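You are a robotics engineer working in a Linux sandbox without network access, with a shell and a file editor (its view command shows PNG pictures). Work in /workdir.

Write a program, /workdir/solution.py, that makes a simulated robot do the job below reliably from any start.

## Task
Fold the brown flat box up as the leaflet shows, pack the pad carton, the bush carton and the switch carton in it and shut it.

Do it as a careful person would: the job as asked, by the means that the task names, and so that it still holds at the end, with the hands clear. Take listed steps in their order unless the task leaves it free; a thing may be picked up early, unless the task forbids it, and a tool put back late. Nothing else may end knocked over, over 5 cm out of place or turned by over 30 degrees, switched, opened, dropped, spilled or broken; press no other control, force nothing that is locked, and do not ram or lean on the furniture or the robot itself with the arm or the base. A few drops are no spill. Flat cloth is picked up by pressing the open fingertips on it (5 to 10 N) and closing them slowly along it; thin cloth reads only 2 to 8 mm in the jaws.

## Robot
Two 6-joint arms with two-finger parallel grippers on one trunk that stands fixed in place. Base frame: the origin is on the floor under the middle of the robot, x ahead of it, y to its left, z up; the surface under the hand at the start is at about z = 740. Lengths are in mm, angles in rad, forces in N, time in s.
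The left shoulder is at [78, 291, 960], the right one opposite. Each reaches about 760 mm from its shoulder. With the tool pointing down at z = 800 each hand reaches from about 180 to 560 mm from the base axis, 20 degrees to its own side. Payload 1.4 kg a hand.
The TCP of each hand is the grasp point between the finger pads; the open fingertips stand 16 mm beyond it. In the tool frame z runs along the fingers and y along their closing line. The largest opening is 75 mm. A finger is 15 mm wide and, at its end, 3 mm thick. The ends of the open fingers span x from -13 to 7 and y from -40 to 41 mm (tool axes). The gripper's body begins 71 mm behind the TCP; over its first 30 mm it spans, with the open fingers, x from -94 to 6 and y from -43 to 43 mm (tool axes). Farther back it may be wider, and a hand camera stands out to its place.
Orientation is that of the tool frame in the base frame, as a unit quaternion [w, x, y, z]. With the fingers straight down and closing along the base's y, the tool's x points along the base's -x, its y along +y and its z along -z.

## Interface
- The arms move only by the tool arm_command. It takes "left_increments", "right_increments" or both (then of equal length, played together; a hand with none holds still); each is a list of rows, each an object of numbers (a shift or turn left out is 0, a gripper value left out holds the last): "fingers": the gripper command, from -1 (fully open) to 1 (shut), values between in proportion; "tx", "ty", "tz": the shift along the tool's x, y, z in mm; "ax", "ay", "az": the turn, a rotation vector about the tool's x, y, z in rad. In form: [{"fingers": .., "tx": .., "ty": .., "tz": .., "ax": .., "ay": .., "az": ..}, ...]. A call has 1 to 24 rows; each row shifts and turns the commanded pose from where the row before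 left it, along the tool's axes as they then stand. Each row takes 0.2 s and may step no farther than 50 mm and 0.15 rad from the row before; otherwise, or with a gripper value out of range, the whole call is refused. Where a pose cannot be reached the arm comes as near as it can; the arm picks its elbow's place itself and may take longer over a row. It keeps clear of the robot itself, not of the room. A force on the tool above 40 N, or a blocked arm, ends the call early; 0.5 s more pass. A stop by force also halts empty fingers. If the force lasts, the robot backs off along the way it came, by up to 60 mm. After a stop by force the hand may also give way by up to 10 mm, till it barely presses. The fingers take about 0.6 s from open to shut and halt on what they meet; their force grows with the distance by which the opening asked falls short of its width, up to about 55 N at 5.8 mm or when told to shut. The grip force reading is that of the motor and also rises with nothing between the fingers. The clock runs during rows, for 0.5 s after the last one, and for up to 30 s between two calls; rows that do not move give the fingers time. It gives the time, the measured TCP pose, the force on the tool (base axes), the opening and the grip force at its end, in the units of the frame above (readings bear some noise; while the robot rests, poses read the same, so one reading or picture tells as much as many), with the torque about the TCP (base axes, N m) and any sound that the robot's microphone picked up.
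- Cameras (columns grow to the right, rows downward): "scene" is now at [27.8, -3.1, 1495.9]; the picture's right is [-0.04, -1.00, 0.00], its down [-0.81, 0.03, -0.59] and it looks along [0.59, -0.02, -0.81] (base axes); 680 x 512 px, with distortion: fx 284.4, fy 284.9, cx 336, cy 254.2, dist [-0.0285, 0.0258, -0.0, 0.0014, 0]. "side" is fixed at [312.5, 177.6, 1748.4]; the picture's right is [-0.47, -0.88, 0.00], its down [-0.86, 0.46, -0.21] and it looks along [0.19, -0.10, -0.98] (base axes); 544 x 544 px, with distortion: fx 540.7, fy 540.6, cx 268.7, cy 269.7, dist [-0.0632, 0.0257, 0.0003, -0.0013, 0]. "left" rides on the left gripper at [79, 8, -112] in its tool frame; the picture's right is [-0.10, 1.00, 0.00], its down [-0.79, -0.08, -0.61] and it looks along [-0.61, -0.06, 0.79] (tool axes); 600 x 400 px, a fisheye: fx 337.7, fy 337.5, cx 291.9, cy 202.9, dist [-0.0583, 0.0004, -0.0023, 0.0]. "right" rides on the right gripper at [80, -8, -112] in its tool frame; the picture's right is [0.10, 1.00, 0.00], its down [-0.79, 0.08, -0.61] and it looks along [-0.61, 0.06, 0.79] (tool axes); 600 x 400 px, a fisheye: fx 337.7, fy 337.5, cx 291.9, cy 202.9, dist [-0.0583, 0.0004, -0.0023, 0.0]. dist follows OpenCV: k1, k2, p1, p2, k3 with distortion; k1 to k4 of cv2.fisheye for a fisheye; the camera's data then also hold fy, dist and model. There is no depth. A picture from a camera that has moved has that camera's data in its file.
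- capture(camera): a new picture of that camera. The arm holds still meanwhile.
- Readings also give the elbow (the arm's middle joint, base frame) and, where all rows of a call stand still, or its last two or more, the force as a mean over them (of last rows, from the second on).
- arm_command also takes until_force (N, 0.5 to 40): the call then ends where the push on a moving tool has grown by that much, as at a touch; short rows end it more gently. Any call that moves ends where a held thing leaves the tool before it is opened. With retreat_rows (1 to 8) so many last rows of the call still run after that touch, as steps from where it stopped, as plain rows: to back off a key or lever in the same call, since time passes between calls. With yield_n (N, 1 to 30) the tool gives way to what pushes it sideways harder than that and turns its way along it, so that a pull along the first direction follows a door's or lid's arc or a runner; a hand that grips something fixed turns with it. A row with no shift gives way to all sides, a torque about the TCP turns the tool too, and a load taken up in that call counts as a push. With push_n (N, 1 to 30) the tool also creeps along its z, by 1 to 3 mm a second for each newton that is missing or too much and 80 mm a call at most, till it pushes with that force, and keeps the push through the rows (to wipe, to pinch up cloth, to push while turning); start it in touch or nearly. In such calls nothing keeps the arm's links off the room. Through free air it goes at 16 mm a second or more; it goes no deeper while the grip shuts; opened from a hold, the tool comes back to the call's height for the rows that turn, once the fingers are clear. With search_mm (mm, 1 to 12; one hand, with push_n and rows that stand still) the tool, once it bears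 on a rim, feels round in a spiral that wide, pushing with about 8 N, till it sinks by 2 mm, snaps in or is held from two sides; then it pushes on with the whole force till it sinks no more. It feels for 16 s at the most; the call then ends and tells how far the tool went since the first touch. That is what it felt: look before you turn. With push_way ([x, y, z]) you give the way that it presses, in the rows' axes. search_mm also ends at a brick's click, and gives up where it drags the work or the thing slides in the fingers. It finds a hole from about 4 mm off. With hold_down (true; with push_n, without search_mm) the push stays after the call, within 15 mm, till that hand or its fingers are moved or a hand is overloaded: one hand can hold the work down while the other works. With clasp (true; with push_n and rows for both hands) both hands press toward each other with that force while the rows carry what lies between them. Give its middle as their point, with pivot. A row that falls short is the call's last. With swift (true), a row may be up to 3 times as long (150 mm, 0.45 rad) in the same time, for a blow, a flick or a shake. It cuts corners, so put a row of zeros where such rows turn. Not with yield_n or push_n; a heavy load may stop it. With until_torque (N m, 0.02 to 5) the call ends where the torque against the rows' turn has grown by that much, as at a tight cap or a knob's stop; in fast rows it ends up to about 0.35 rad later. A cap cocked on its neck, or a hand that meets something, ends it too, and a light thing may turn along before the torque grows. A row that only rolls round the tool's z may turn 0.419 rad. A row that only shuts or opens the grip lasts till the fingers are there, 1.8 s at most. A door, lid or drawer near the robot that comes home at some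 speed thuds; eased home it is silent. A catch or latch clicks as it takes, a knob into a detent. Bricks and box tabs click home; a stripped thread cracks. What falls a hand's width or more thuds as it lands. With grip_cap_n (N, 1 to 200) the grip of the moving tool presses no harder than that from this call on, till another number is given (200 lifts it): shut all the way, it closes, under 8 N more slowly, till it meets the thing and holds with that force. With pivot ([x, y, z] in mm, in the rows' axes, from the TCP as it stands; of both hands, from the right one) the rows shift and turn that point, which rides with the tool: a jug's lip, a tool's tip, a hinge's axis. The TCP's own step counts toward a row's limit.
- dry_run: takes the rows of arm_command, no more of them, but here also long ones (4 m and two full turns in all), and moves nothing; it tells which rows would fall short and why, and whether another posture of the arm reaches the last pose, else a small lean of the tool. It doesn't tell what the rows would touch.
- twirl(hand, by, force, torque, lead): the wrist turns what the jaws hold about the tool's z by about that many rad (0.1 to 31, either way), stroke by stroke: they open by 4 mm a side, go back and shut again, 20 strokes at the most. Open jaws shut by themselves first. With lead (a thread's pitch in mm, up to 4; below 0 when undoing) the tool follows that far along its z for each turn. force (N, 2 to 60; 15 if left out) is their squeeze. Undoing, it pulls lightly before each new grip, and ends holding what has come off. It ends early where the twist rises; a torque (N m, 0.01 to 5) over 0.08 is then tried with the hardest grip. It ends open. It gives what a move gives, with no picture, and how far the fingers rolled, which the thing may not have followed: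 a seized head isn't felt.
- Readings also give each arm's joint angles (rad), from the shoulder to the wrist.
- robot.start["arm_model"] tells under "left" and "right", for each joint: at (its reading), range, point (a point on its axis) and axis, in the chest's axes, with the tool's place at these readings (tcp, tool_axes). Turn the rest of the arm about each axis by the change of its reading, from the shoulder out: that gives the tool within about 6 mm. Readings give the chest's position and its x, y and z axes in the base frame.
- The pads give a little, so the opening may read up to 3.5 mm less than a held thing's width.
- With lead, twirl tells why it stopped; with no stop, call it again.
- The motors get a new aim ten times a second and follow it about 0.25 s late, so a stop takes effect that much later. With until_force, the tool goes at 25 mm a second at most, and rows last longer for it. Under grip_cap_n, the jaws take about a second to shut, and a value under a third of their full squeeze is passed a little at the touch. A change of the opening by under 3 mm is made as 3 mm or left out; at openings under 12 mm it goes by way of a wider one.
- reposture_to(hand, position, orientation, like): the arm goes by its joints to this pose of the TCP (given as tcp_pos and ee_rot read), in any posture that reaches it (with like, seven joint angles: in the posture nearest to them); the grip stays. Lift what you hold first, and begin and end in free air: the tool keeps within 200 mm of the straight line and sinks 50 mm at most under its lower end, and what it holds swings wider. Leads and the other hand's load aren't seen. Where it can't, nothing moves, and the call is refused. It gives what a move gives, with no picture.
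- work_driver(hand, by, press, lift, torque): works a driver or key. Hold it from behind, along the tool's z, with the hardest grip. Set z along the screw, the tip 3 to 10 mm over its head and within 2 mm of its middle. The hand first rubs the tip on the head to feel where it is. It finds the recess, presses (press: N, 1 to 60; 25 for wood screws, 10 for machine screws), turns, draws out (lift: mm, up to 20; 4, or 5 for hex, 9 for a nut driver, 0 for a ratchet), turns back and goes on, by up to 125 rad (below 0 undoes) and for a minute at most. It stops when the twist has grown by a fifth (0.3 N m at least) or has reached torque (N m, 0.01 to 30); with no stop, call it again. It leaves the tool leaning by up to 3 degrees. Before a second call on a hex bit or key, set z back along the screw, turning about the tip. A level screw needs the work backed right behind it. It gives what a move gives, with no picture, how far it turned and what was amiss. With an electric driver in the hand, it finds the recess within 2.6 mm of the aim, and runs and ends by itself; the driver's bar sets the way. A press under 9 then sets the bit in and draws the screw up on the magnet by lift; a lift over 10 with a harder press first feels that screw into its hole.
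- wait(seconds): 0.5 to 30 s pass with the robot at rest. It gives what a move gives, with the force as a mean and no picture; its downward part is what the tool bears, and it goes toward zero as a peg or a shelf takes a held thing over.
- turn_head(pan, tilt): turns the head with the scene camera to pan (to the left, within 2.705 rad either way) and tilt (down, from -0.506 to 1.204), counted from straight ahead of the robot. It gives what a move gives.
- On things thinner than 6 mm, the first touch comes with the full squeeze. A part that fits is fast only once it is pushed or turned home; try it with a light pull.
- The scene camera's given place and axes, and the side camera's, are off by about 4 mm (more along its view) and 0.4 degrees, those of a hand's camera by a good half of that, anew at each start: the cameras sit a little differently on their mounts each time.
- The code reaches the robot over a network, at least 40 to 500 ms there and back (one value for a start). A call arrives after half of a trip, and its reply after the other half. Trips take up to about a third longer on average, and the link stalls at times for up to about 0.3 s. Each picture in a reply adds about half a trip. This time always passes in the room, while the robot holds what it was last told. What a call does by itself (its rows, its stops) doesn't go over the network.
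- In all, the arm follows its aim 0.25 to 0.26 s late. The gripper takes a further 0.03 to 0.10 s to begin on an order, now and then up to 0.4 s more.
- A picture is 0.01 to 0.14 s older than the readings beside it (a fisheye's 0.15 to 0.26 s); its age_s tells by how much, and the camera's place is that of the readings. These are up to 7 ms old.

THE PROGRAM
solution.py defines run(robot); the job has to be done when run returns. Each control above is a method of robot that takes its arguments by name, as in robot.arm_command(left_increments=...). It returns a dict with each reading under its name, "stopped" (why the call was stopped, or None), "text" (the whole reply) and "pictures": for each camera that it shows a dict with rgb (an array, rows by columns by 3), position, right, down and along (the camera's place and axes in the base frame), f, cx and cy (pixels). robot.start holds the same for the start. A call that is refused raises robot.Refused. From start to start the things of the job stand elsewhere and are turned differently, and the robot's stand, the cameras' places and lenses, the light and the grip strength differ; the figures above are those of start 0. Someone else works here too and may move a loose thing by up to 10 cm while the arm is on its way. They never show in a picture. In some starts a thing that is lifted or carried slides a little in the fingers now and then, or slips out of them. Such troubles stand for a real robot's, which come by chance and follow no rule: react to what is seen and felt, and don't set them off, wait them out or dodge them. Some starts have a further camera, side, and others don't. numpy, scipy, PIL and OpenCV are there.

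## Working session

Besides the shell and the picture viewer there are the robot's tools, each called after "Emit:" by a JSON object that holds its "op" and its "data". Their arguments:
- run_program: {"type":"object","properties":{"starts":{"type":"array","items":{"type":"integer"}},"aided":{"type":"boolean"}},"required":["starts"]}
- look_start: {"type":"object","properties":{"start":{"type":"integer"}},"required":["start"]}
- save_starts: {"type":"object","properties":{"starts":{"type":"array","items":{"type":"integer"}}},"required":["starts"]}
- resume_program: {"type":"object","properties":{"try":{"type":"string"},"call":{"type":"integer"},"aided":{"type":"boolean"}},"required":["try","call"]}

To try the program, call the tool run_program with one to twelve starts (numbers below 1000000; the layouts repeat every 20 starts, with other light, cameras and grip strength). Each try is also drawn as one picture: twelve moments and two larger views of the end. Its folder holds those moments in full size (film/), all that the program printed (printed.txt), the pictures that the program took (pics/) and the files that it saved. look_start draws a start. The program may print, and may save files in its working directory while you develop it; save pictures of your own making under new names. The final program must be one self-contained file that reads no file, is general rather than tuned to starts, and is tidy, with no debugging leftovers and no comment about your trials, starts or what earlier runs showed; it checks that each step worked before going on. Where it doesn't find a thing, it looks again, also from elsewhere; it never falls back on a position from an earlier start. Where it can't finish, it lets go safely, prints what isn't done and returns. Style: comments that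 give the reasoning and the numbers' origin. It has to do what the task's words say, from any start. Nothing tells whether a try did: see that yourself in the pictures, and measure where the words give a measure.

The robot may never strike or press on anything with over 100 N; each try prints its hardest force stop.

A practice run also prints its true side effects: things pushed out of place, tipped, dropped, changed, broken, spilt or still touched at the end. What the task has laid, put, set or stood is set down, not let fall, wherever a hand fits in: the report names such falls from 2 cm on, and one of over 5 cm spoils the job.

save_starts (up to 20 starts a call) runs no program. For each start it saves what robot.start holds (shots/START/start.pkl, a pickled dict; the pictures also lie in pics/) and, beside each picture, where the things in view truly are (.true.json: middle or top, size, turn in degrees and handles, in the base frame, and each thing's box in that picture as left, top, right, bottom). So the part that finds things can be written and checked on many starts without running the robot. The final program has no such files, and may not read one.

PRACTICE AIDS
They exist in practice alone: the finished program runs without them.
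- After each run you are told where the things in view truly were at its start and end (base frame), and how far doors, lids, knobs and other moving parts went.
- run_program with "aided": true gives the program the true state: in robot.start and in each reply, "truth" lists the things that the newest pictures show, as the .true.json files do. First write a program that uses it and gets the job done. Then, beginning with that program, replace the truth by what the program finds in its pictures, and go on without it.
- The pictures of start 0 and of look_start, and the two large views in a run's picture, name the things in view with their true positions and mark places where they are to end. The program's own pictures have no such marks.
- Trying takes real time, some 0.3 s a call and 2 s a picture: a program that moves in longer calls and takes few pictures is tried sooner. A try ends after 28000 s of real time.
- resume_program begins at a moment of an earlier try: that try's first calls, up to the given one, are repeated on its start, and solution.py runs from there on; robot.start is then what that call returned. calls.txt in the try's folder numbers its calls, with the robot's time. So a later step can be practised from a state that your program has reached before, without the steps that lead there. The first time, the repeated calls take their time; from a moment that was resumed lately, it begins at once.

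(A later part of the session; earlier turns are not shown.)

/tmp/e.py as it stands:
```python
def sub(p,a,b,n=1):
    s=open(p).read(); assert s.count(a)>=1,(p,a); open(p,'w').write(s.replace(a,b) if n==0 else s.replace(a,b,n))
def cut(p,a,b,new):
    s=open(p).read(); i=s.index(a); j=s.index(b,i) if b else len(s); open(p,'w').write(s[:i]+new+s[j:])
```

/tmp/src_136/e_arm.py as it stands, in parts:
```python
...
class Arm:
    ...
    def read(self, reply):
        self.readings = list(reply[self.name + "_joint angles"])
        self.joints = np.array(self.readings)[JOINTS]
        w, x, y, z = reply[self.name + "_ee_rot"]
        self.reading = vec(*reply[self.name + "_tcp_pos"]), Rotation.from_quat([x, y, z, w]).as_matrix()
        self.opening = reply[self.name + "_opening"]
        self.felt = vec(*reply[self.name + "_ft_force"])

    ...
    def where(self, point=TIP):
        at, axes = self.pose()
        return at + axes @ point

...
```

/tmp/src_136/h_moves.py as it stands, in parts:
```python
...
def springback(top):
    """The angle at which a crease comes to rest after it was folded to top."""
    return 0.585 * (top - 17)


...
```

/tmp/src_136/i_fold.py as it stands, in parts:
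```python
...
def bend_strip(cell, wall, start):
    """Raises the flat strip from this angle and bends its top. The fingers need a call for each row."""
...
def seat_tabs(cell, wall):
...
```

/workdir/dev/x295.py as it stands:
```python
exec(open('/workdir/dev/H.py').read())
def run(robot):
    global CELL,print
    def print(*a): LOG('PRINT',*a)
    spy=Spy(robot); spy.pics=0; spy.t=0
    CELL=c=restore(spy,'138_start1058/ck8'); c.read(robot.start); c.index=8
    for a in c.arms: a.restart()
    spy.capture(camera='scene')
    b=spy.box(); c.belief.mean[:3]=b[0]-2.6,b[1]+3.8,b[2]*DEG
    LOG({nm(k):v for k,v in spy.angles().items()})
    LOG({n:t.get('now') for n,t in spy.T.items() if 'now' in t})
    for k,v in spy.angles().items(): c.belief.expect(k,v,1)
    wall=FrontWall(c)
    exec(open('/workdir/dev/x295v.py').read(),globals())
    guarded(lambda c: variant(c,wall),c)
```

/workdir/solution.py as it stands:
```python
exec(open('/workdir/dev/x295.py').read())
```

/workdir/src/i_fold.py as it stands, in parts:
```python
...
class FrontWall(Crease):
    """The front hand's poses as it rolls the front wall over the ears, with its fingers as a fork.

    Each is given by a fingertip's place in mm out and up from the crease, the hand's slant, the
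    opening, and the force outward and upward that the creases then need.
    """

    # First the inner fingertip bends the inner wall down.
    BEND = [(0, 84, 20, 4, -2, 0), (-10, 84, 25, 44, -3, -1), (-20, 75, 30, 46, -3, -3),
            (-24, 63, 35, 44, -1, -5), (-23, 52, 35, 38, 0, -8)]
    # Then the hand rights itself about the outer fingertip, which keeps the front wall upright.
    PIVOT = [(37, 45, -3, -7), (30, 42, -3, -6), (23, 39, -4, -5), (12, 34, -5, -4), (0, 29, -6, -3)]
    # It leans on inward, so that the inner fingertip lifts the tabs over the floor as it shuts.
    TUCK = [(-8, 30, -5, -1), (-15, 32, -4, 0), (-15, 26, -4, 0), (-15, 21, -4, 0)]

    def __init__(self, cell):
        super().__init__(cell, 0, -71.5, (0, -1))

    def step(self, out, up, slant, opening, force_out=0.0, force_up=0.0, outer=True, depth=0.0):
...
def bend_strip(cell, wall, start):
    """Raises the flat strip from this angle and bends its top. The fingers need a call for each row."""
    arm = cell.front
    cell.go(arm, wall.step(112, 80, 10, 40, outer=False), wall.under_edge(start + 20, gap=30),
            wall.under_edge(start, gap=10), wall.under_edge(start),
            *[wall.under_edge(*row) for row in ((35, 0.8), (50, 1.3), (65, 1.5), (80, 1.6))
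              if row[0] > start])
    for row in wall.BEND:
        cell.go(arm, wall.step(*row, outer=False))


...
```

Emit:
{"op": "resume_program", "data": {"try": "137_start1058", "call": 295, "aided": true}}

```text
start 1058: the program ran to its end; ended at 603 s after 7 calls; force stops 0; side effects: kit box is still touched; kit box roll is still touched; picture: runs/145_start1058/film.png
truly, at the start (base frame, mm): brown flat box middle [399.0, -122.0, 741.0], turned -163.0 degrees; pad carton middle [372.0, 364.0, 748.0], turned 118.0 degrees; brown flat box inside top [399.0, -123.0, 743.0], turned -163.0 degrees; bush carton middle [519.0, -498.0, 750.0], turned -134.0 degrees; switch carton middle [660.0, -454.0, 751.0], turned 147.0 degrees; brown flat box inner wall middle [354.0, 26.0, 741.0], turned to -0.0 degrees (shut 90.0, open 0.0); brown flat box right front ear middle [249.0, -66.0, 741.0], turned to -0.0 degrees (shut 90.0, open 0.0); brown flat box wall top middle [362.0, -1.0, 741.0], turned to -0.0 degrees (shut 90.0, open 0.0); brown flat box front wall middle [370.0, -29.0, 741.0], turned to -0.0 degrees (shut 90.0, open 0.0); brown flat box right side middle [277.0, -159.0, 741.0], turned to 0.0 degrees (shut 90.0, open 0.0); brown flat box left front ear middle [492.0, 9.0, 741.0], turned to -0.0 degrees (shut 90.0, open 0.0); brown flat box right lid wing middle [344.0, -340.0, 741.0], turned to 0.0 degrees (shut 90.0, open 0.0); brown flat box left side middle [520.0, -85.0, 741.0], turned to 0.0 degrees (shut 90.0, open 0.0); brown flat box right back ear middle [306.0, -251.0, 741.0], turned to 0.0 degrees (shut 90.0, open 0.0); brown flat box back wall middle [427.0, -215.0, 741.0], turned to -0.0 degrees (shut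 90.0, open 0.0); brown flat box lid flap middle [480.0, -386.0, 741.0], turned to 0.0 degrees (shut 90.0, open 0.0)
truly, at the end (base frame, mm): brown flat box middle [369.0, -4.0, 741.0], turned 180.0 degrees; pad carton middle [372.0, 364.0, 748.0], turned 118.0 degrees; brown flat box inside top [369.0, -5.0, 743.0], turned 180.0 degrees; bush carton middle [519.0, -498.0, 750.0], turned -134.0 degrees; switch carton middle [660.0, -454.0, 751.0], turned 147.0 degrees; brown flat box wall top middle [370.0, 67.0, 796.0], turned to 2.7 degrees (shut 90.0, open 0.0); brown flat box inner wall middle [370.0, 64.0, 824.0], turned to 1.0 degrees (shut 90.0, open 0.0); brown flat box front wall middle [370.0, 67.0, 767.0], turned to 91.2 degrees (shut 90.0, open 0.0); brown flat box back wall middle [369.0, -101.0, 741.0], turned to 0.1 degrees (shut 90.0, open 0.0); brown flat box right back ear middle [294.0, -71.0, 769.0], turned to 90.0 degrees (shut 90.0, open 0.0); brown flat box left back ear middle [443.0, -71.0, 768.0], turned to 91.3 degrees (shut 90.0, open 0.0); brown flat box right front ear middle [294.0, 57.0, 769.0], turned to 104.9 degrees (shut 90.0, open 0.0); brown flat box left front ear middle [444.0, 55.0, 768.0], turned to 107.9 degrees (shut 90.0, open 0.0); brown flat box right side middle [266.0, -3.0, 767.0], turned to 85.6 degrees (shut 90.0, open 0.0); brown flat box left side middle [472.0, -4.0, 767.0], turned to 87.4 degrees (shut 90.0, open 0.0); brown flat box lid middle [368.0, -193.0, 742.0], turned to -0.1 degrees (shut 90.0, open 0.0)
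truly, parts that move: brown flat box inner wall turns from 90 (shut) to 0 (open) degrees: -0 at the start, -0 to 9.7 on the way, 1 at the end; brown flat box right front ear turns from 90 (shut) to 0 (open) degrees: -0 at the start, -0 to 104.9 on the way, 104.9 at the end; brown flat box wall top turns from 90 (shut) to 0 (open) degrees: -0 at the start, -0 to 13.2 on the way, 2.7 at the end; brown flat box front wall turns from 90 (shut) to 0 (open) degrees: -0 at the start, -0 to 91.2 on the way, 91.2 at the end; brown flat box right side turns from 90 (shut) to 0 (open) degrees: 0 at the start, 0 to 86.1 on the way, 85.6 at the end; brown flat box left front ear turns from 90 (shut) to 0 (open) degrees: -0 at the start, -0 to 107.9 on the way, 107.9 at the end; brown flat box right lid wing turns from 90 (shut) to 0 (open) degrees: 0 at the start, 0 to 0 on the way, 0 at the end; brown flat box left side turns from 90 (shut) to 0 (open) degrees: 0 at the start, 0 to 87.9 on the way, 87.4 at the end
```

```bash
cd /workdir; tail -n +3 runs/145*/log.txt | cut -c1-130; echo; for f in runs/10[236]_*/log.txt; do echo -n "$(echo $f | cut -d/ -f2) "; grep -E "^(bend_strip|fold_front)" $f | grep -E " o4[46] " | head -3 | sed -E 's/^[a-z_]+:[0-9]+ f //; s/ L[0-9]+ F[^ ]* #[0-9]+//; s/box \[[^]]*\] [-0-9.]+ t[0-9]+//; s/ (e[-+]{2}|s[-+]|front|inner)=-?[0-9]+//g' | tr '\n' '|'; echo; done
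```

```text
bend_strip:166 f e[5,-7,2] o4 L16 F[2,-3,1] #265 box [369, -3, 741] 180.0 t0 front=67 top=8 inner=7 s+=86 s-=88 e++=90 e+-=93 e-+=
bend_strip:171 f e[4,-4,0] o4 L16 F[4,-3,2] #266 front=83
bend_strip:171 f e[3,-3,-3] o44 L13 F[-2,-1,0] #267 front=90 e--=92
bend_strip:171 f e[3,-10,-4] o46 L14 F[0,-4,6] #268 top=13 inner=10 e+-=97 e--=98
bend_strip:171 f e[3,-19,-6] o44 L20 F[0,-7,9] #269 box [369, -4, 741] 180.0 t0 top=3 inner=1 e+-=100 e--=102
bend_strip:171 f e[3,-18,3] o38 L40 F[0,-9,17] #270 e+-=105 e--=108

102_start0 
102_start11 
102_start13 
102_start2 
102_start5 
102_start8 
103_start0 
103_start1 
103_start10 
103_start12 
103_start14 
103_start15 
103_start16 
103_start3 
103_start4 
103_start6 
103_start7 
103_start9 
106_start21 e[0,2,2] o44 top=12|e[-1,4,5] o44 top=49|
106_start22 e[-1,3,2] o44 top=13|e[-2,5,5] o44 top=51|
106_start25 e[0,0,1] o44 top=11|e[0,-1,6] o44 top=42|
106_start27 e[-1,1,1] o44 top=14|e[-1,3,4] o44 top=30|
106_start28 e[2,4,6] o44 top=13|e[1,4,8] o44 top=46|
106_start31 e[-1,4,4] o44 top=13|e[1,6,9] o44 top=46|
106_start33 e[0,3,3] o44 top=13|e[-1,6,6] o44 top=51|
106_start35 e[2,2,2] o44 top=12|e[0,4,9] o44 top=44|
106_start36 e[2,5,3] o44 top=14|e[0,8,5] o44 top=52|
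106_start37 e[-1,4,7] o46 top=28|e[-3,7,7] o44 top=49|
106_start38 e[0,3,2] o44 top=13|e[-1,5,5] o44 top=50|
106_start39 e[0,4,5] o44 top=13|e[-1,8,7] o44 top=49|
```

```bash
cd /workdir && python3 - <<'E'
exec(open('/tmp/e.py').read())
import glob
p=glob.glob('/workdir/src/i_fold*.py')[0]
s=open(p).read()
a='''    # First the inner fingertip bends the inner wall down.
    BEND = [(0, 84, 20, 4, -2, 0), (-10, 84, 25, 44, -3, -1), (-20, 75, 30, 46, -3, -3),
            (-24, 63, 35, 44, -1, -5), (-23, 52, 35, 38, 0, -8)]
'''
b='''    # First the inner fingertip pushes the strip inward till its top yields, and then bends it down.
    PUSH = [(0, 84, 20, 4, -2, 0), (-10, 84, 25, 44, -3, -1), (-19, 82, 28, 45, -3.5, -1.5)]
    BEND = [(-22, 74, 31, 46, -3, -3), (-24, 63, 35, 44, -1, -5), (-23, 52, 35, 38, 0, -8)]
'''
assert a in s; s=s.replace(a,b)
a='''    for row in wall.BEND:
        cell.go(arm, wall.step(*row, outer=False))
'''
b='''    for row in wall.PUSH:
        step = wall.step(*row, outer=False)
        cell.go(arm, step)
    # Led down before the top has yielded, the fingertip would only slide down the strip.
    for more in (0.8, 1.6):
        if (arm.where(step.point) - step.at) @ wall.way() > 3:
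            cell.go(arm, replace(step, force=step.force - more * wall.way()))
    for row in wall.BEND:
        cell.go(arm, wall.step(*row, outer=False))
'''
assert a in s; s=s.replace(a,b)
open(p,'w').write(s)
E
cat > dev/x295v.py <<'E'
def variant(c,wall):
    c.belief.mean[1]+=4
    bend_strip(c,wall,springback(55)-4)
    seat_tabs(c,wall)
E
```

```text
(no output)
```

Emit:
{"op": "resume_program", "data": {"try": "137_start1058", "call": 295, "aided": true}}

```text
start 1058: the program ran to its end; ended at 623 s after 25 calls; force stops 0; side effects: kit box front is still touched; kit box inner is still touched; picture: runs/146_start1058/film.png
truly, at the start (base frame, mm): brown flat box middle [399.0, -122.0, 741.0], turned -163.0 degrees; pad carton middle [372.0, 364.0, 748.0], turned 118.0 degrees; brown flat box inside top [399.0, -123.0, 743.0], turned -163.0 degrees; bush carton middle [519.0, -498.0, 750.0], turned -134.0 degrees; switch carton middle [660.0, -454.0, 751.0], turned 147.0 degrees; brown flat box inner wall middle [354.0, 26.0, 741.0], turned to -0.0 degrees (shut 90.0, open 0.0); brown flat box right front ear middle [249.0, -66.0, 741.0], turned to -0.0 degrees (shut 90.0, open 0.0); brown flat box wall top middle [362.0, -1.0, 741.0], turned to -0.0 degrees (shut 90.0, open 0.0); brown flat box front wall middle [370.0, -29.0, 741.0], turned to -0.0 degrees (shut 90.0, open 0.0); brown flat box right side middle [277.0, -159.0, 741.0], turned to 0.0 degrees (shut 90.0, open 0.0); brown flat box left front ear middle [492.0, 9.0, 741.0], turned to -0.0 degrees (shut 90.0, open 0.0); brown flat box right lid wing middle [344.0, -340.0, 741.0], turned to 0.0 degrees (shut 90.0, open 0.0); brown flat box left side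 middle [520.0, -85.0, 741.0], turned to 0.0 degrees (shut 90.0, open 0.0); brown flat box right back ear middle [306.0, -251.0, 741.0], turned to 0.0 degrees (shut 90.0, open 0.0); brown flat box back wall middle [427.0, -215.0, 741.0], turned to -0.0 degrees (shut 90.0, open 0.0); brown flat box lid flap middle [480.0, -386.0, 741.0], turned to 0.0 degrees (shut 90.0, open 0.0)
truly, at the end (base frame, mm): brown flat box middle [377.0, -35.0, 741.0], turned 179.0 degrees; pad carton middle [372.0, 364.0, 748.0], turned 118.0 degrees; brown flat box inside top [377.0, -37.0, 743.0], turned 179.0 degrees; bush carton middle [519.0, -498.0, 750.0], turned -134.0 degrees; switch carton middle [660.0, -454.0, 751.0], turned 147.0 degrees; brown flat box wall top middle [378.0, 32.0, 792.0], turned to 97.9 degrees (shut 90.0, open 0.0); brown flat box inner wall middle [378.0, 11.0, 774.0], turned to 35.7 degrees (shut 90.0, open 0.0); brown flat box front wall middle [379.0, 36.0, 767.0], turned to 90.5 degrees (shut 90.0, open 0.0); brown flat box right front ear middle [307.0, 33.0, 766.0], turned to 92.7 degrees (shut 90.0, open 0.0); brown flat box left front ear middle [450.0, 31.0, 767.0], turned to 90.1 degrees (shut 90.0, open 0.0); brown flat box right back ear middle [303.0, -102.0, 766.0], turned to 90.0 degrees (shut 90.0, open 0.0); brown flat box back wall middle [375.0, -133.0, 741.0], turned to 0.0 degrees (shut 90.0, open 0.0); brown flat box right side middle [276.0, -33.0, 767.0], turned to 91.5 degrees (shut 90.0, open 0.0); brown flat box left back ear middle [448.0, -105.0, 767.0], turned to 91.1 degrees (shut 90.0, open 0.0); brown flat box left side middle [478.0, -37.0, 767.0], turned to 90.5 degrees (shut 90.0, open 0.0); brown flat box lid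 middle [373.0, -225.0, 742.0], turned to 0.0 degrees (shut 90.0, open 0.0)
truly, parts that move: brown flat box inner wall turns from 90 (shut) to 0 (open) degrees: -0 at the start, -0 to 37.8 on the way, 35.7 at the end; brown flat box right front ear turns from 90 (shut) to 0 (open) degrees: -0 at the start, -0 to 99.8 on the way, 92.7 at the end; brown flat box wall top turns from 90 (shut) to 0 (open) degrees: -0 at the start, -0 to 98.4 on the way, 97.9 at the end; brown flat box front wall turns from 90 (shut) to 0 (open) degrees: -0 at the start, -0 to 90.9 on the way, 90.5 at the end; brown flat box right side turns from 90 (shut) to 0 (open) degrees: 0 at the start, 0 to 91.5 on the way, 91.5 at the end; brown flat box left front ear turns from 90 (shut) to 0 (open) degrees: -0 at the start, -0 to 101.2 on the way, 90.1 at the end; brown flat box right lid wing turns from 90 (shut) to 0 (open) degrees: 0 at the start, 0 to 0 on the way, 0 at the end; brown flat box left side turns from 90 (shut) to 0 (open) degrees: 0 at the start, 0 to 90.5 on the way, 90.5 at the end
```

```bash
cd /workdir; tail -n +3 runs/146*/log.txt | cut -c1-130; cat > dev/x295v.py <<'E'
def variant(c,wall):
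    c.belief.mean[1]+=7
    wall.spot=(0,-71.5,CARD/2-3)
    bend_strip(c,wall,springback(55)-4)
E
```

```text
bend_strip:166 f e[5,-7,2] o4 L16 F[2,-3,1] #265 box [369, -3, 741] 180.0 t0 front=67 top=8 inner=7 s+=86 s-=88 e++=90 e+-=93 e-+=
bend_strip:172 f e[4,-4,0] o4 L16 F[4,-3,2] #266 front=83
bend_strip:172 f e[3,-3,-3] o44 L13 F[-2,-1,0] #267 front=90 e--=92
bend_strip:172 f e[3,-6,-2] o44 L17 F[0,-4,5] #268 top=12 inner=9 e--=94
bend_strip:176 f e[4,-5,-2] o44 L20 F[2,-6,2] #269 box [369, -4, 741] 180.0 t0 e+-=97 e--=98
bend_strip:176 f e[3,-4,-2] o44 L25 F[1,-5,1] #270 e--=99
bend_strip:178 f e[4,-4,3] o46 L15 F[0,-3,7] #271 top=20 inner=12 e+-=100 e--=101
bend_strip:178 f e[3,-4,5] o44 L28 F[0,-2,9] #272 top=33
bend_strip:178 f e[3,1,5] o38 L46 F[-1,0,9] #273 top=70 inner=10 e--=93
seat_tabs:191 f e[4,-1,1] o45 L24 F[-1,-6,8] #274 top=84 s+=89
seat_tabs:191 f e[4,4,1] o42 L16 F[1,-3,4] #275 top=90 e+-=98
seat_tabs:191 f e[4,4,2] o39 L13 F[1,-4,6] #276 top=97 inner=13 s+=92 s-=90 e+-=96
seat_tabs:191 f e[3,8,5] o34 L18 F[0,-6,8] #280 box [370, -8, 741] 179.0 t0 inner=23 e+-=94
seat_tabs:191 f e[3,8,5] o34 L18 F[0,-6,8] #280 
seat_tabs:191 f e[-4,33,6] o28 L11 F[3,-2,2] #284 box [377, -36, 741] 179.0 t0 inner=36 e--=91
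seat_tabs:191 f e[-4,33,6] o28 L11 F[3,-2,2] #284 
seat_tabs:194 f e[-5,33,9] o29 L15 F[2,-2,5] #285 top=98
   ! 286 left hand out of reach, approached as far as the arm can: row 2 (row 2: the arm would meet the other arm; short by 4.0 mm
seat_tabs:194 f e[-6,37,11] o32 L2 F[0,0,2] #288 box [377, -35, 741] 179.0 t0 

    cell.go(arm, wall.astride(*row, depth=depth))
    ~~~~~~~^^^^^^^^^^^^^^^^^^^^^^^^^^^^^^^^^^^^^^
  File "/workdir/src/g_cell.py", line 102, in go
    self.move({arm: steps}, **options)
    ~~~~~~~~~^^^^^^^^^^^^^^^^^^^^^^^^^
  File "<string>", line 24, in _mv
  File "/workdir/src/g_cell.py", line 97, in move
    raise Trouble(reply["stopped"] or "out of reach")
<run_path>.Trouble: out of reach
```

Emit:
{"op": "resume_program", "data": {"try": "137_start1058", "call": 295, "aided": true}}

```text
start 1058: the program ran to its end; ended at 603 s after 8 calls; force stops 0; side effects: kit box is still touched; kit box inner is still touched; picture: runs/147_start1058/film.png
truly, at the start (base frame, mm): brown flat box middle [399.0, -122.0, 741.0], turned -163.0 degrees; pad carton middle [372.0, 364.0, 748.0], turned 118.0 degrees; brown flat box inside top [399.0, -123.0, 743.0], turned -163.0 degrees; bush carton middle [519.0, -498.0, 750.0], turned -134.0 degrees; switch carton middle [660.0, -454.0, 751.0], turned 147.0 degrees; brown flat box inner wall middle [354.0, 26.0, 741.0], turned to -0.0 degrees (shut 90.0, open 0.0); brown flat box right front ear middle [249.0, -66.0, 741.0], turned to -0.0 degrees (shut 90.0, open 0.0); brown flat box wall top middle [362.0, -1.0, 741.0], turned to -0.0 degrees (shut 90.0, open 0.0); brown flat box front wall middle [370.0, -29.0, 741.0], turned to -0.0 degrees (shut 90.0, open 0.0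); brown flat box right side middle [277.0, -159.0, 741.0], turned to 0.0 degrees (shut 90.0, open 0.0); brown flat box left front ear middle [492.0, 9.0, 741.0], turned to -0.0 degrees (shut 90.0, open 0.0); brown flat box right lid wing middle [344.0, -340.0, 741.0], turned to 0.0 degrees (shut 90.0, open 0.0); brown flat box left side middle [520.0, -85.0, 741.0], turned to 0.0 degrees (shut 90.0, open 0.0); brown flat box right back ear middle [306.0, -251.0, 741.0], turned to 0.0 degrees (shut 90.0, open 0.0); brown flat box back wall middle [427.0, -215.0, 741.0], turned to -0.0 degrees (shut 90.0, open 0.0); brown flat box lid flap middle [480.0, -386.0, 741.0], turned to 0.0 degrees (shut 90.0, open 0.0)
truly, at the end (base frame, mm): brown flat box middle [369.0, -4.0, 741.0], turned 180.0 degrees; pad carton middle [372.0, 364.0, 748.0], turned 118.0 degrees; brown flat box inside top [369.0, -5.0, 743.0], turned 180.0 degrees; bush carton middle [519.0, -498.0, 750.0], turned -134.0 degrees; switch carton middle [660.0, -454.0, 751.0], turned 147.0 degrees; brown flat box wall top middle [370.0, 64.0, 794.0], turned to 56.5 degrees (shut 90.0, open 0.0); brown flat box front wall middle [370.0, 68.0, 767.0], turned to 90.8 degrees (shut 90.0, open 0.0); brown flat box inner wall middle [370.0, 39.0, 806.0], turned to 9.0 degrees (shut 90.0, open 0.0); brown flat box back wall middle [369.0, -101.0, 741.0], turned to 0.1 degrees (shut 90.0, open 0.0); brown flat box right back ear middle [294.0, -71.0, 769.0], turned to 90.0 degrees (shut 90.0, open 0.0); brown flat box left back ear middle [443.0, -71.0, 768.0], turned to 91.3 degrees (shut 90.0, open 0.0); brown flat box right front ear middle [295.0, 61.0, 769.0], turned to 97.1 degrees (shut 90.0, open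 0.0); brown flat box left front ear middle [443.0, 60.0, 768.0], turned to 97.7 degrees (shut 90.0, open 0.0); brown flat box right side middle [266.0, -3.0, 767.0], turned to 85.8 degrees (shut 90.0, open 0.0); brown flat box left side middle [472.0, -4.0, 767.0], turned to 87.6 degrees (shut 90.0, open 0.0); brown flat box lid middle [368.0, -193.0, 742.0], turned to -0.1 degrees (shut 90.0, open 0.0)
truly, parts that move: brown flat box inner wall turns from 90 (shut) to 0 (open) degrees: -0 at the start, -0 to 12.3 on the way, 9 at the end; brown flat box right front ear turns from 90 (shut) to 0 (open) degrees: -0 at the start, -0 to 97.1 on the way, 97.1 at the end; brown flat box wall top turns from 90 (shut) to 0 (open) degrees: -0 at the start, -0 to 56.5 on the way, 56.5 at the end; brown flat box front wall turns from 90 (shut) to 0 (open) degrees: -0 at the start, -0 to 90.8 on the way, 90.8 at the end; brown flat box right side turns from 90 (shut) to 0 (open) degrees: 0 at the start, 0 to 86.1 on the way, 85.8 at the end; brown flat box left front ear turns from 90 (shut) to 0 (open) degrees: -0 at the start, -0 to 97.7 on the way, 97.7 at the end; brown flat box right lid wing turns from 90 (shut) to 0 (open) degrees: 0 at the start, 0 to 0 on the way, 0 at the end; brown flat box left side turns from 90 (shut) to 0 (open) degrees: 0 at the start, 0 to 87.9 on the way, 87.6 at the end
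```

```bash
cd /workdir; tail -n +3 runs/147*/log.txt | cut -c1-130; cat > dev/x295v.py <<'E'
def variant(c,wall):
    c.belief.mean[1]-=5
    wall.spot=(0,-71.5,CARD/2+2)
    bend_strip(c,wall,springback(55)-4)
    seat_tabs(c,wall)
E
```

```text
bend_strip:166 f e[5,-8,1] o4 L16 F[3,-3,1] #265 box [369, -3, 741] 180.0 t0 front=64 top=9 inner=8 s+=86 s-=88 e++=90 e+-=93 e-+=
bend_strip:172 f e[4,-4,0] o4 L16 F[4,-3,2] #266 front=81 top=7 inner=6
bend_strip:172 f e[2,0,0] o44 L9 F[-3,-1,1] #267 front=90
bend_strip:172 f e[2,-3,1] o44 L14 F[-1,-3,6] #268 top=13 inner=10 e--=94
bend_strip:178 f e[3,-1,6] o47 L17 F[0,-4,7] #269 box [369, -4, 741] 180.0 t0 top=20 inner=12 e+-=96 e--=96
bend_strip:178 f e[3,-3,7] o44 L30 F[0,-4,9] #270 top=32 e--=97
bend_strip:178 f e[3,-2,9] o38 L48 F[-1,-2,13] #271 top=56 inner=9
```

Emit:
{"op": "resume_program", "data": {"try": "137_start1058", "call": 295, "aided": true}}

```text
start 1058: the program ran to its end; ended at 622 s after 25 calls; force stops 0; side effects: kit box is still touched; kit box front is still touched; kit box inner is still touched; picture: runs/148_start1058/film.png
truly, at the start (base frame, mm): brown flat box middle [399.0, -122.0, 741.0], turned -163.0 degrees; pad carton middle [372.0, 364.0, 748.0], turned 118.0 degrees; brown flat box inside top [399.0, -123.0, 743.0], turned -163.0 degrees; bush carton middle [519.0, -498.0, 750.0], turned -134.0 degrees; switch carton middle [660.0, -454.0, 751.0], turned 147.0 degrees; brown flat box inner wall middle [354.0, 26.0, 741.0], turned to -0.0 degrees (shut 90.0, open 0.0); brown flat box right front ear middle [249.0, -66.0, 741.0], turned to -0.0 degrees (shut 90.0, open 0.0); brown flat box wall top middle [362.0, -1.0, 741.0], turned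 to -0.0 degrees (shut 90.0, open 0.0); brown flat box front wall middle [370.0, -29.0, 741.0], turned to -0.0 degrees (shut 90.0, open 0.0); brown flat box right side middle [277.0, -159.0, 741.0], turned to 0.0 degrees (shut 90.0, open 0.0); brown flat box left front ear middle [492.0, 9.0, 741.0], turned to -0.0 degrees (shut 90.0, open 0.0); brown flat box right lid wing middle [344.0, -340.0, 741.0], turned to 0.0 degrees (shut 90.0, open 0.0); brown flat box left side middle [520.0, -85.0, 741.0], turned to 0.0 degrees (shut 90.0, open 0.0); brown flat box right back ear middle [306.0, -251.0, 741.0], turned to 0.0 degrees (shut 90.0, open 0.0); brown flat box back wall middle [427.0, -215.0, 741.0], turned to -0.0 degrees (shut 90.0, open 0.0); brown flat box lid flap middle [480.0, -386.0, 741.0], turned to 0.0 degrees (shut 90.0, open 0.0)
truly, at the end (base frame, mm): brown flat box middle [378.0, -36.0, 742.0], turned 179.0 degrees; pad carton middle [372.0, 364.0, 748.0], turned 118.0 degrees; brown flat box inside top [378.0, -37.0, 743.0], turned 179.0 degrees; bush carton middle [519.0, -498.0, 750.0], turned -134.0 degrees; switch carton middle [660.0, -454.0, 751.0], turned 147.0 degrees; brown flat box inner wall middle [379.0, 14.0, 773.0], turned to 43.6 degrees (shut 90.0, open 0.0); brown flat box wall top middle [380.0, 34.0, 792.0], turned to 95.9 degrees (shut 90.0, open 0.0); brown flat box front wall middle [380.0, 37.0, 767.0], turned to 88.5 degrees (shut 90.0, open 0.0); brown flat box right front ear middle [307.0, 34.0, 767.0], turned to 89.9 degrees (shut 90.0, open 0.0); brown flat box left front ear middle [452.0, 32.0, 767.0], turned to 89.5 degrees (shut 90.0, open 0.0); brown flat box right back ear middle [304.0, -102.0, 767.0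], turned to 90.0 degrees (shut 90.0, open 0.0); brown flat box back wall middle [377.0, -133.0, 741.0], turned to 0.0 degrees (shut 90.0, open 0.0); brown flat box right side middle [277.0, -34.0, 767.0], turned to 89.9 degrees (shut 90.0, open 0.0); brown flat box left back ear middle [450.0, -104.0, 767.0], turned to 91.0 degrees (shut 90.0, open 0.0); brown flat box left side middle [480.0, -37.0, 767.0], turned to 89.9 degrees (shut 90.0, open 0.0); brown flat box lid middle [375.0, -225.0, 741.0], turned to 0.0 degrees (shut 90.0, open 0.0)
truly, parts that move: brown flat box inner wall turns from 90 (shut) to 0 (open) degrees: -0 at the start, -0 to 46.7 on the way, 43.6 at the end; brown flat box right front ear turns from 90 (shut) to 0 (open) degrees: -0 at the start, -0 to 102.5 on the way, 89.9 at the end; brown flat box wall top turns from 90 (shut) to 0 (open) degrees: -0 at the start, -0 to 98.3 on the way, 95.9 at the end; brown flat box front wall turns from 90 (shut) to 0 (open) degrees: -0 at the start, -0 to 91.1 on the way, 88.5 at the end; brown flat box right side turns from 90 (shut) to 0 (open) degrees: 0 at the start, 0 to 91.5 on the way, 89.9 at the end; brown flat box left front ear turns from 90 (shut) to 0 (open) degrees: -0 at the start, -0 to 104.7 on the way, 89.5 at the end; brown flat box right lid wing turns from 90 (shut) to 0 (open) degrees: 0 at the start, 0 to 0 on the way, 0 at the end; brown flat box left side turns from 90 (shut) to 0 (open) degrees: 0 at the start, 0 to 90.4 on the way, 89.9 at the end
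```

```bash
cd /workdir; tail -n +3 runs/148*/log.txt | cut -c1-130
```

```text
bend_strip:166 f e[2,-4,-1] o4 L13 F[1,-3,-1] #265 box [369, -3, 741] 180.0 t0 front=75 top=7 inner=6 s+=86 s-=88 e++=90 e+-=93 e-
bend_strip:172 f e[2,-1,0] o4 L14 F[4,-3,1] #266 front=90
bend_strip:172 f e[1,-5,-2] o44 L15 F[-3,-2,2] #267 top=12 inner=10 e--=94
bend_strip:172 f e[2,-8,-2] o44 L19 F[-1,-4,5] #268 box [369, -4, 741] 180.0 t0 top=18 inner=12 e+-=98 e--=99
bend_strip:176 f e[2,-7,-3] o44 L23 F[2,-6,3] #269 top=20
bend_strip:176 f e[2,-5,-3] o44 L26 F[1,-5,2] #270 top=23 e+-=102 e--=104
bend_strip:178 f e[2,-3,1] o46 L13 F[0,-3,5] #271 top=33
bend_strip:178 f e[1,-1,4] o44 L30 F[-1,0,8] #272 top=49
bend_strip:178 f e[3,-3,-4] o38 L39 F[-2,0,7] #273 front=87 top=91 s+=90 s-=89 e+-=97 e--=91
seat_tabs:191 f e[6,-4,-5] o45 L18 F[1,-2,5] #274 front=91 top=93 inner=8
seat_tabs:191 f e[5,-5,-4] o41 L13 F[1,-4,5] #275 top=97 inner=13
seat_tabs:191 f e[5,-4,-1] o38 L17 F[3,-7,5] #276 inner=17 e+-=95
seat_tabs:191 f e[5,-1,0] o32 L24 F[3,-6,3] #280 box [370, -9, 741] 180.0 t0 inner=32 e+-=93
seat_tabs:191 f e[5,-1,0] o32 L24 F[3,-6,3] #280 
seat_tabs:191 f e[-5,25,0] o29 L11 F[1,-2,1] #284 box [378, -36, 741] 179.0 t0 front=88 inner=44 e+-=90 e--=90
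seat_tabs:191 f e[-5,25,0] o29 L11 F[1,-2,1] #284 
seat_tabs:194 f e[-5,25,4] o29 L8 F[3,-4,3] #285 box [378, -37, 741] 179.0 t0 inner=47
   ! 286 left hand out of reach, approached as far as the arm can: row 1 (row 1: the arm would meet the other arm; short by 5.0 mm
seat_tabs:194 f e[-5,27,4] o32 L1 F[0,0,0] #288 box [378, -36, 742] 179.0 t0 inner=44

    cell.go(arm, wall.astride(*row, depth=depth))
    ~~~~~~~^^^^^^^^^^^^^^^^^^^^^^^^^^^^^^^^^^^^^^
  File "/workdir/src/g_cell.py", line 102, in go
    self.move({arm: steps}, **options)
    ~~~~~~~~~^^^^^^^^^^^^^^^^^^^^^^^^^
  File "<string>", line 24, in _mv
  File "/workdir/src/g_cell.py", line 97, in move
    raise Trouble(reply["stopped"] or "out of reach")
<run_path>.Trouble: out of reach
```

```bash
cd /workdir && ls && cat build.sh && diff -r src /tmp/src_136; wc -l solution.py
```

```text
__pycache__
build.sh
dev
log.txt
pics
runs
shots
solution.py
src
start0
tab.py
tab2.py
cat /workdir/src/*.py > /workdir/solution.py
diff -r src/i_fold.py /tmp/src_136/i_fold.py
128,130c128,130
<     # First the inner fingertip pushes the strip inward till its top yields, and then bends it down.
<     PUSH = [(0, 84, 20, 4, -2, 0), (-10, 84, 25, 44, -3, -1), (-19, 82, 28, 45, -3.5, -1.5)]
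<     BEND = [(-22, 74, 31, 46, -3, -3), (-24, 63, 35, 44, -1, -5), (-23, 52, 35, 38, 0, -8)]
---
>     # First the inner fingertip bends the inner wall down.
>     BEND = [(0, 84, 20, 4, -2, 0), (-10, 84, 25, 44, -3, -1), (-20, 75, 30, 46, -3, -3),
>             (-24, 63, 35, 44, -1, -5), (-23, 52, 35, 38, 0, -8)]
170,176d169
<     for row in wall.PUSH:
<         step = wall.step(*row, outer=False)
<         cell.go(arm, step)
<     # Led down before the top has yielded, the fingertip would only slide down the strip.
<     for more in (0.8, 1.6):
<         if (arm.where(step.point) - step.at) @ wall.way() > 3:
<             cell.go(arm, replace(step, force=step.force - more * wall.way()))
1 solution.py
```

```bash
cd /workdir && sh build.sh && python3 -m py_compile solution.py && awk 'length>110' solution.py | wc -l && wc -l solution.py && sed -n 115,260p src/i_fold.py
```

```text
0
2269 solution.py
        name = ("ear", sx, sy)
        if not is_folded(cell, name):
            roll_over(cell, arm, name, (131.5 * sx, 68 * sy), (0, sy), (sx, 0), 41, 166, 6, (0, -10, 10))
    hold.leave()


class FrontWall(Crease):
    """The front hand's poses as it rolls the front wall over the ears, with its fingers as a fork.

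    Each is given by a fingertip's place in mm out and up from the crease, the hand's slant, the
    opening, and the force outward and upward that the creases then need.
    """

    # First the inner fingertip pushes the strip inward till its top yields, and then bends it down.
    PUSH = [(0, 84, 20, 4, -2, 0), (-10, 84, 25, 44, -3, -1), (-19, 82, 28, 45, -3.5, -1.5)]
    BEND = [(-22, 74, 31, 46, -3, -3), (-24, 63, 35, 44, -1, -5), (-23, 52, 35, 38, 0, -8)]
    # Then the hand rights itself about the outer fingertip, which keeps the front wall upright.
    PIVOT = [(37, 45, -3, -7), (30, 42, -3, -6), (23, 39, -4, -5), (12, 34, -5, -4), (0, 29, -6, -3)]
    # It leans on inward, so that the inner fingertip lifts the tabs over the floor as it shuts.
    TUCK = [(-8, 30, -5, -1), (-15, 32, -4, 0), (-15, 26, -4, 0), (-15, 21, -4, 0)]

    def __init__(self, cell):
        super().__init__(cell, 0, -71.5, (0, -1))

    def step(self, out, up, slant, opening, force_out=0.0, force_up=0.0, outer=True, depth=0.0):
        axes = self.hand(slant)
        point = self.fingertip(axes, opening, outer) - UP * depth
        return Step(self.hinge + self.plane(out, up), axes, point, opening,
                    self.plane(force_out, force_up), 60 if outer else 100)

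    def under_edge(self, angle, force=0.0, gap=0.0):
        """The flat strip's edge lies on the back of the shut fingers, 22 mm above their end."""
        cos, sin = np.cos(angle * DEG), np.sin(angle * DEG)
        return self.step(106 * cos + 0.5 + gap, 106 * sin - 20.7, 20, 4, -force * sin, force * cos, False)

    def behind_wall(self, angle, force=0.0, gap=0.0):
        """The outer fingertip on the wall. The inner one is over the strip, however that is bent."""
        return self.step(30 * np.cos(angle * DEG) + CARD / 2 + gap, 30 * np.sin(angle * DEG), 60, 55, -force)

    def astride(self, *row, gap=0.0, depth=31.0):
        """The outer finger's pad on the upright wall's top edge."""
        return self.step(CARD / 2 + gap, 52.5, *row, depth=depth)

    def squeeze(self, force, slant, down=0.0, depth=31.0):
        step = replace(self.astride(slant, 10 - slant / 2, -4, -down, depth=depth), opening=0)
        self.cell.go(self.cell.front, step, step, grip_cap_n=force)


def bend_strip(cell, wall, start):
    """Raises the flat strip from this angle and bends its top. The fingers need a call for each row."""
    arm = cell.front
    cell.go(arm, wall.step(112, 80, 10, 40, outer=False), wall.under_edge(start + 20, gap=30),
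            wall.under_edge(start, gap=10), wall.under_edge(start),
            *[wall.under_edge(*row) for row in ((35, 0.8), (50, 1.3), (65, 1.5), (80, 1.6))
              if row[0] > start])
    for row in wall.PUSH:
        step = wall.step(*row, outer=False)
        cell.go(arm, step)
    # Led down before the top has yielded, the fingertip would only slide down the strip.
    for more in (0.8, 1.6):
        if (arm.where(step.point) - step.at) @ wall.way() > 3:
            cell.go(arm, replace(step, force=step.force - more * wall.way()))
    for row in wall.BEND:
        cell.go(arm, wall.step(*row, outer=False))


def raise_bent_strip(cell, wall, start):
    arm, far = cell.front, wall.behind_wall(start, gap=70)
    cell.go(arm, arm.off(far, UP * 80), far, wall.behind_wall(start, gap=8),
            *[wall.behind_wall(angle, 2.5) for angle in (65, 78, 90) if angle > start],
            wall.step(CARD / 2, 25, 48, 50, -3, -3))


def seat_tabs(cell, wall):
    arm = cell.front
    for row in wall.PIVOT:
        cell.go(arm, wall.step(CARD / 2, 23, *row))
    for depth, force in ((31, 35), (35, 45), (35, 55)):
        for row in wall.TUCK:
            cell.go(arm, wall.astride(*row, depth=depth))
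        cell.grip(arm, wall.astride(-15, 17, -4, depth=depth), force, 5)
        # Over their slots the tabs leave the slanted jaws 14 mm open. Else they have stuck on the
        # floor, and righting the hand in a firm grip shears the inner wall up and frees them.
        for slant, widest in ((-10, 15.5), (-5, 13.5)):
            if arm.opening < widest:
                break
            wall.squeeze(55, slant, depth=depth)
        # In a light grip, the top's spring and a push down take them home.
        for slant, down in ((-8, 3), (0, 6), (0, 11), (0, 18), (0, 0)):
            if down < 10 or (arm.opening < 12 and (down < 15 or cell.clicks < 2)):
                wall.squeeze(10, slant, down, depth)
        # A top that has sprung back once has too little spring left. Then they are sheared down.
        if cell.clicks < 2 and arm.opening < 12:
            cell.go(arm, *[wall.astride(12, 24, gap=11, depth=depth)] * 2)
            for slant, down in ((12, 4), (0, 10), (0, 0)):
                wall.squeeze(55, slant, down, depth)
        if cell.clicks >= 2:
            break


def fold_front(cell):
    if cell.clicks:
        return
    arm, wall = cell.front, FrontWall(cell)
    angle, bent = cell.belief.angle("front"), cell.belief.angle("top") + cell.belief.angle("inner")
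    bring(cell, work_places(cell)["front"])
    cell.park(arm)
    # Rolled so far, the holding hand's wrist stays 30 mm from the other's when that leans inward.
    hold = Hold(cell, cell.back, (0, 36), cell.back.easy_axes(cell.at(0, 36), 22, -85), 0)
    if strip_is_flat(cell):
        # Front wall, top and inner wall rise as one strip, as the innermost crease takes most torque.
        start = flick(cell, wall, wall.hand(6), 40, 105.5, 4, (6, 14, 24, 32, 40, 48, 55), hold)
        bend_strip(cell, wall, start - 3)
    else:
        cell.look(cell.back)
        hold.press(16)
        if bent < 35:
            bend_strip(cell, wall, angle + bent / 2 - 3)
        else:
            raise_bent_strip(cell, wall, angle)
    try:
        seat_tabs(cell, wall)
    finally:
        # A strip that isn't home springs against both fingers, which would lift a box not held down.
        cell.go(arm, *[wall.astride(0, 30, gap=10)] * 2, wall.step(11, 90, 0, 30), grip_cap_n=200)
        hold.leave()


def check_front(cell):
    """The tabs click as they go home. Without that the wall springs back out."""
    if not cell.clicks:
        cell.inspect(STRIP)
        raise Trouble("the tabs have not clicked home")
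    # Once home, they square the sides and the ears, too.
    for name in [*STRIP, ("side", 1), ("side", -1), ("ear", 1, -1), ("ear", -1, -1)]:
        cell.belief.expect(name, {"top": 83, "inner": 97}.get(name, 90), 0.5)
    cell.park()
    cell.survey()


# ---------------------------------------------------------------- folding the lid

class Handle:
    """The front hand holds the box by its doubled front wall, to move it and to hold it down."""

    def __init__(self, cell):
```

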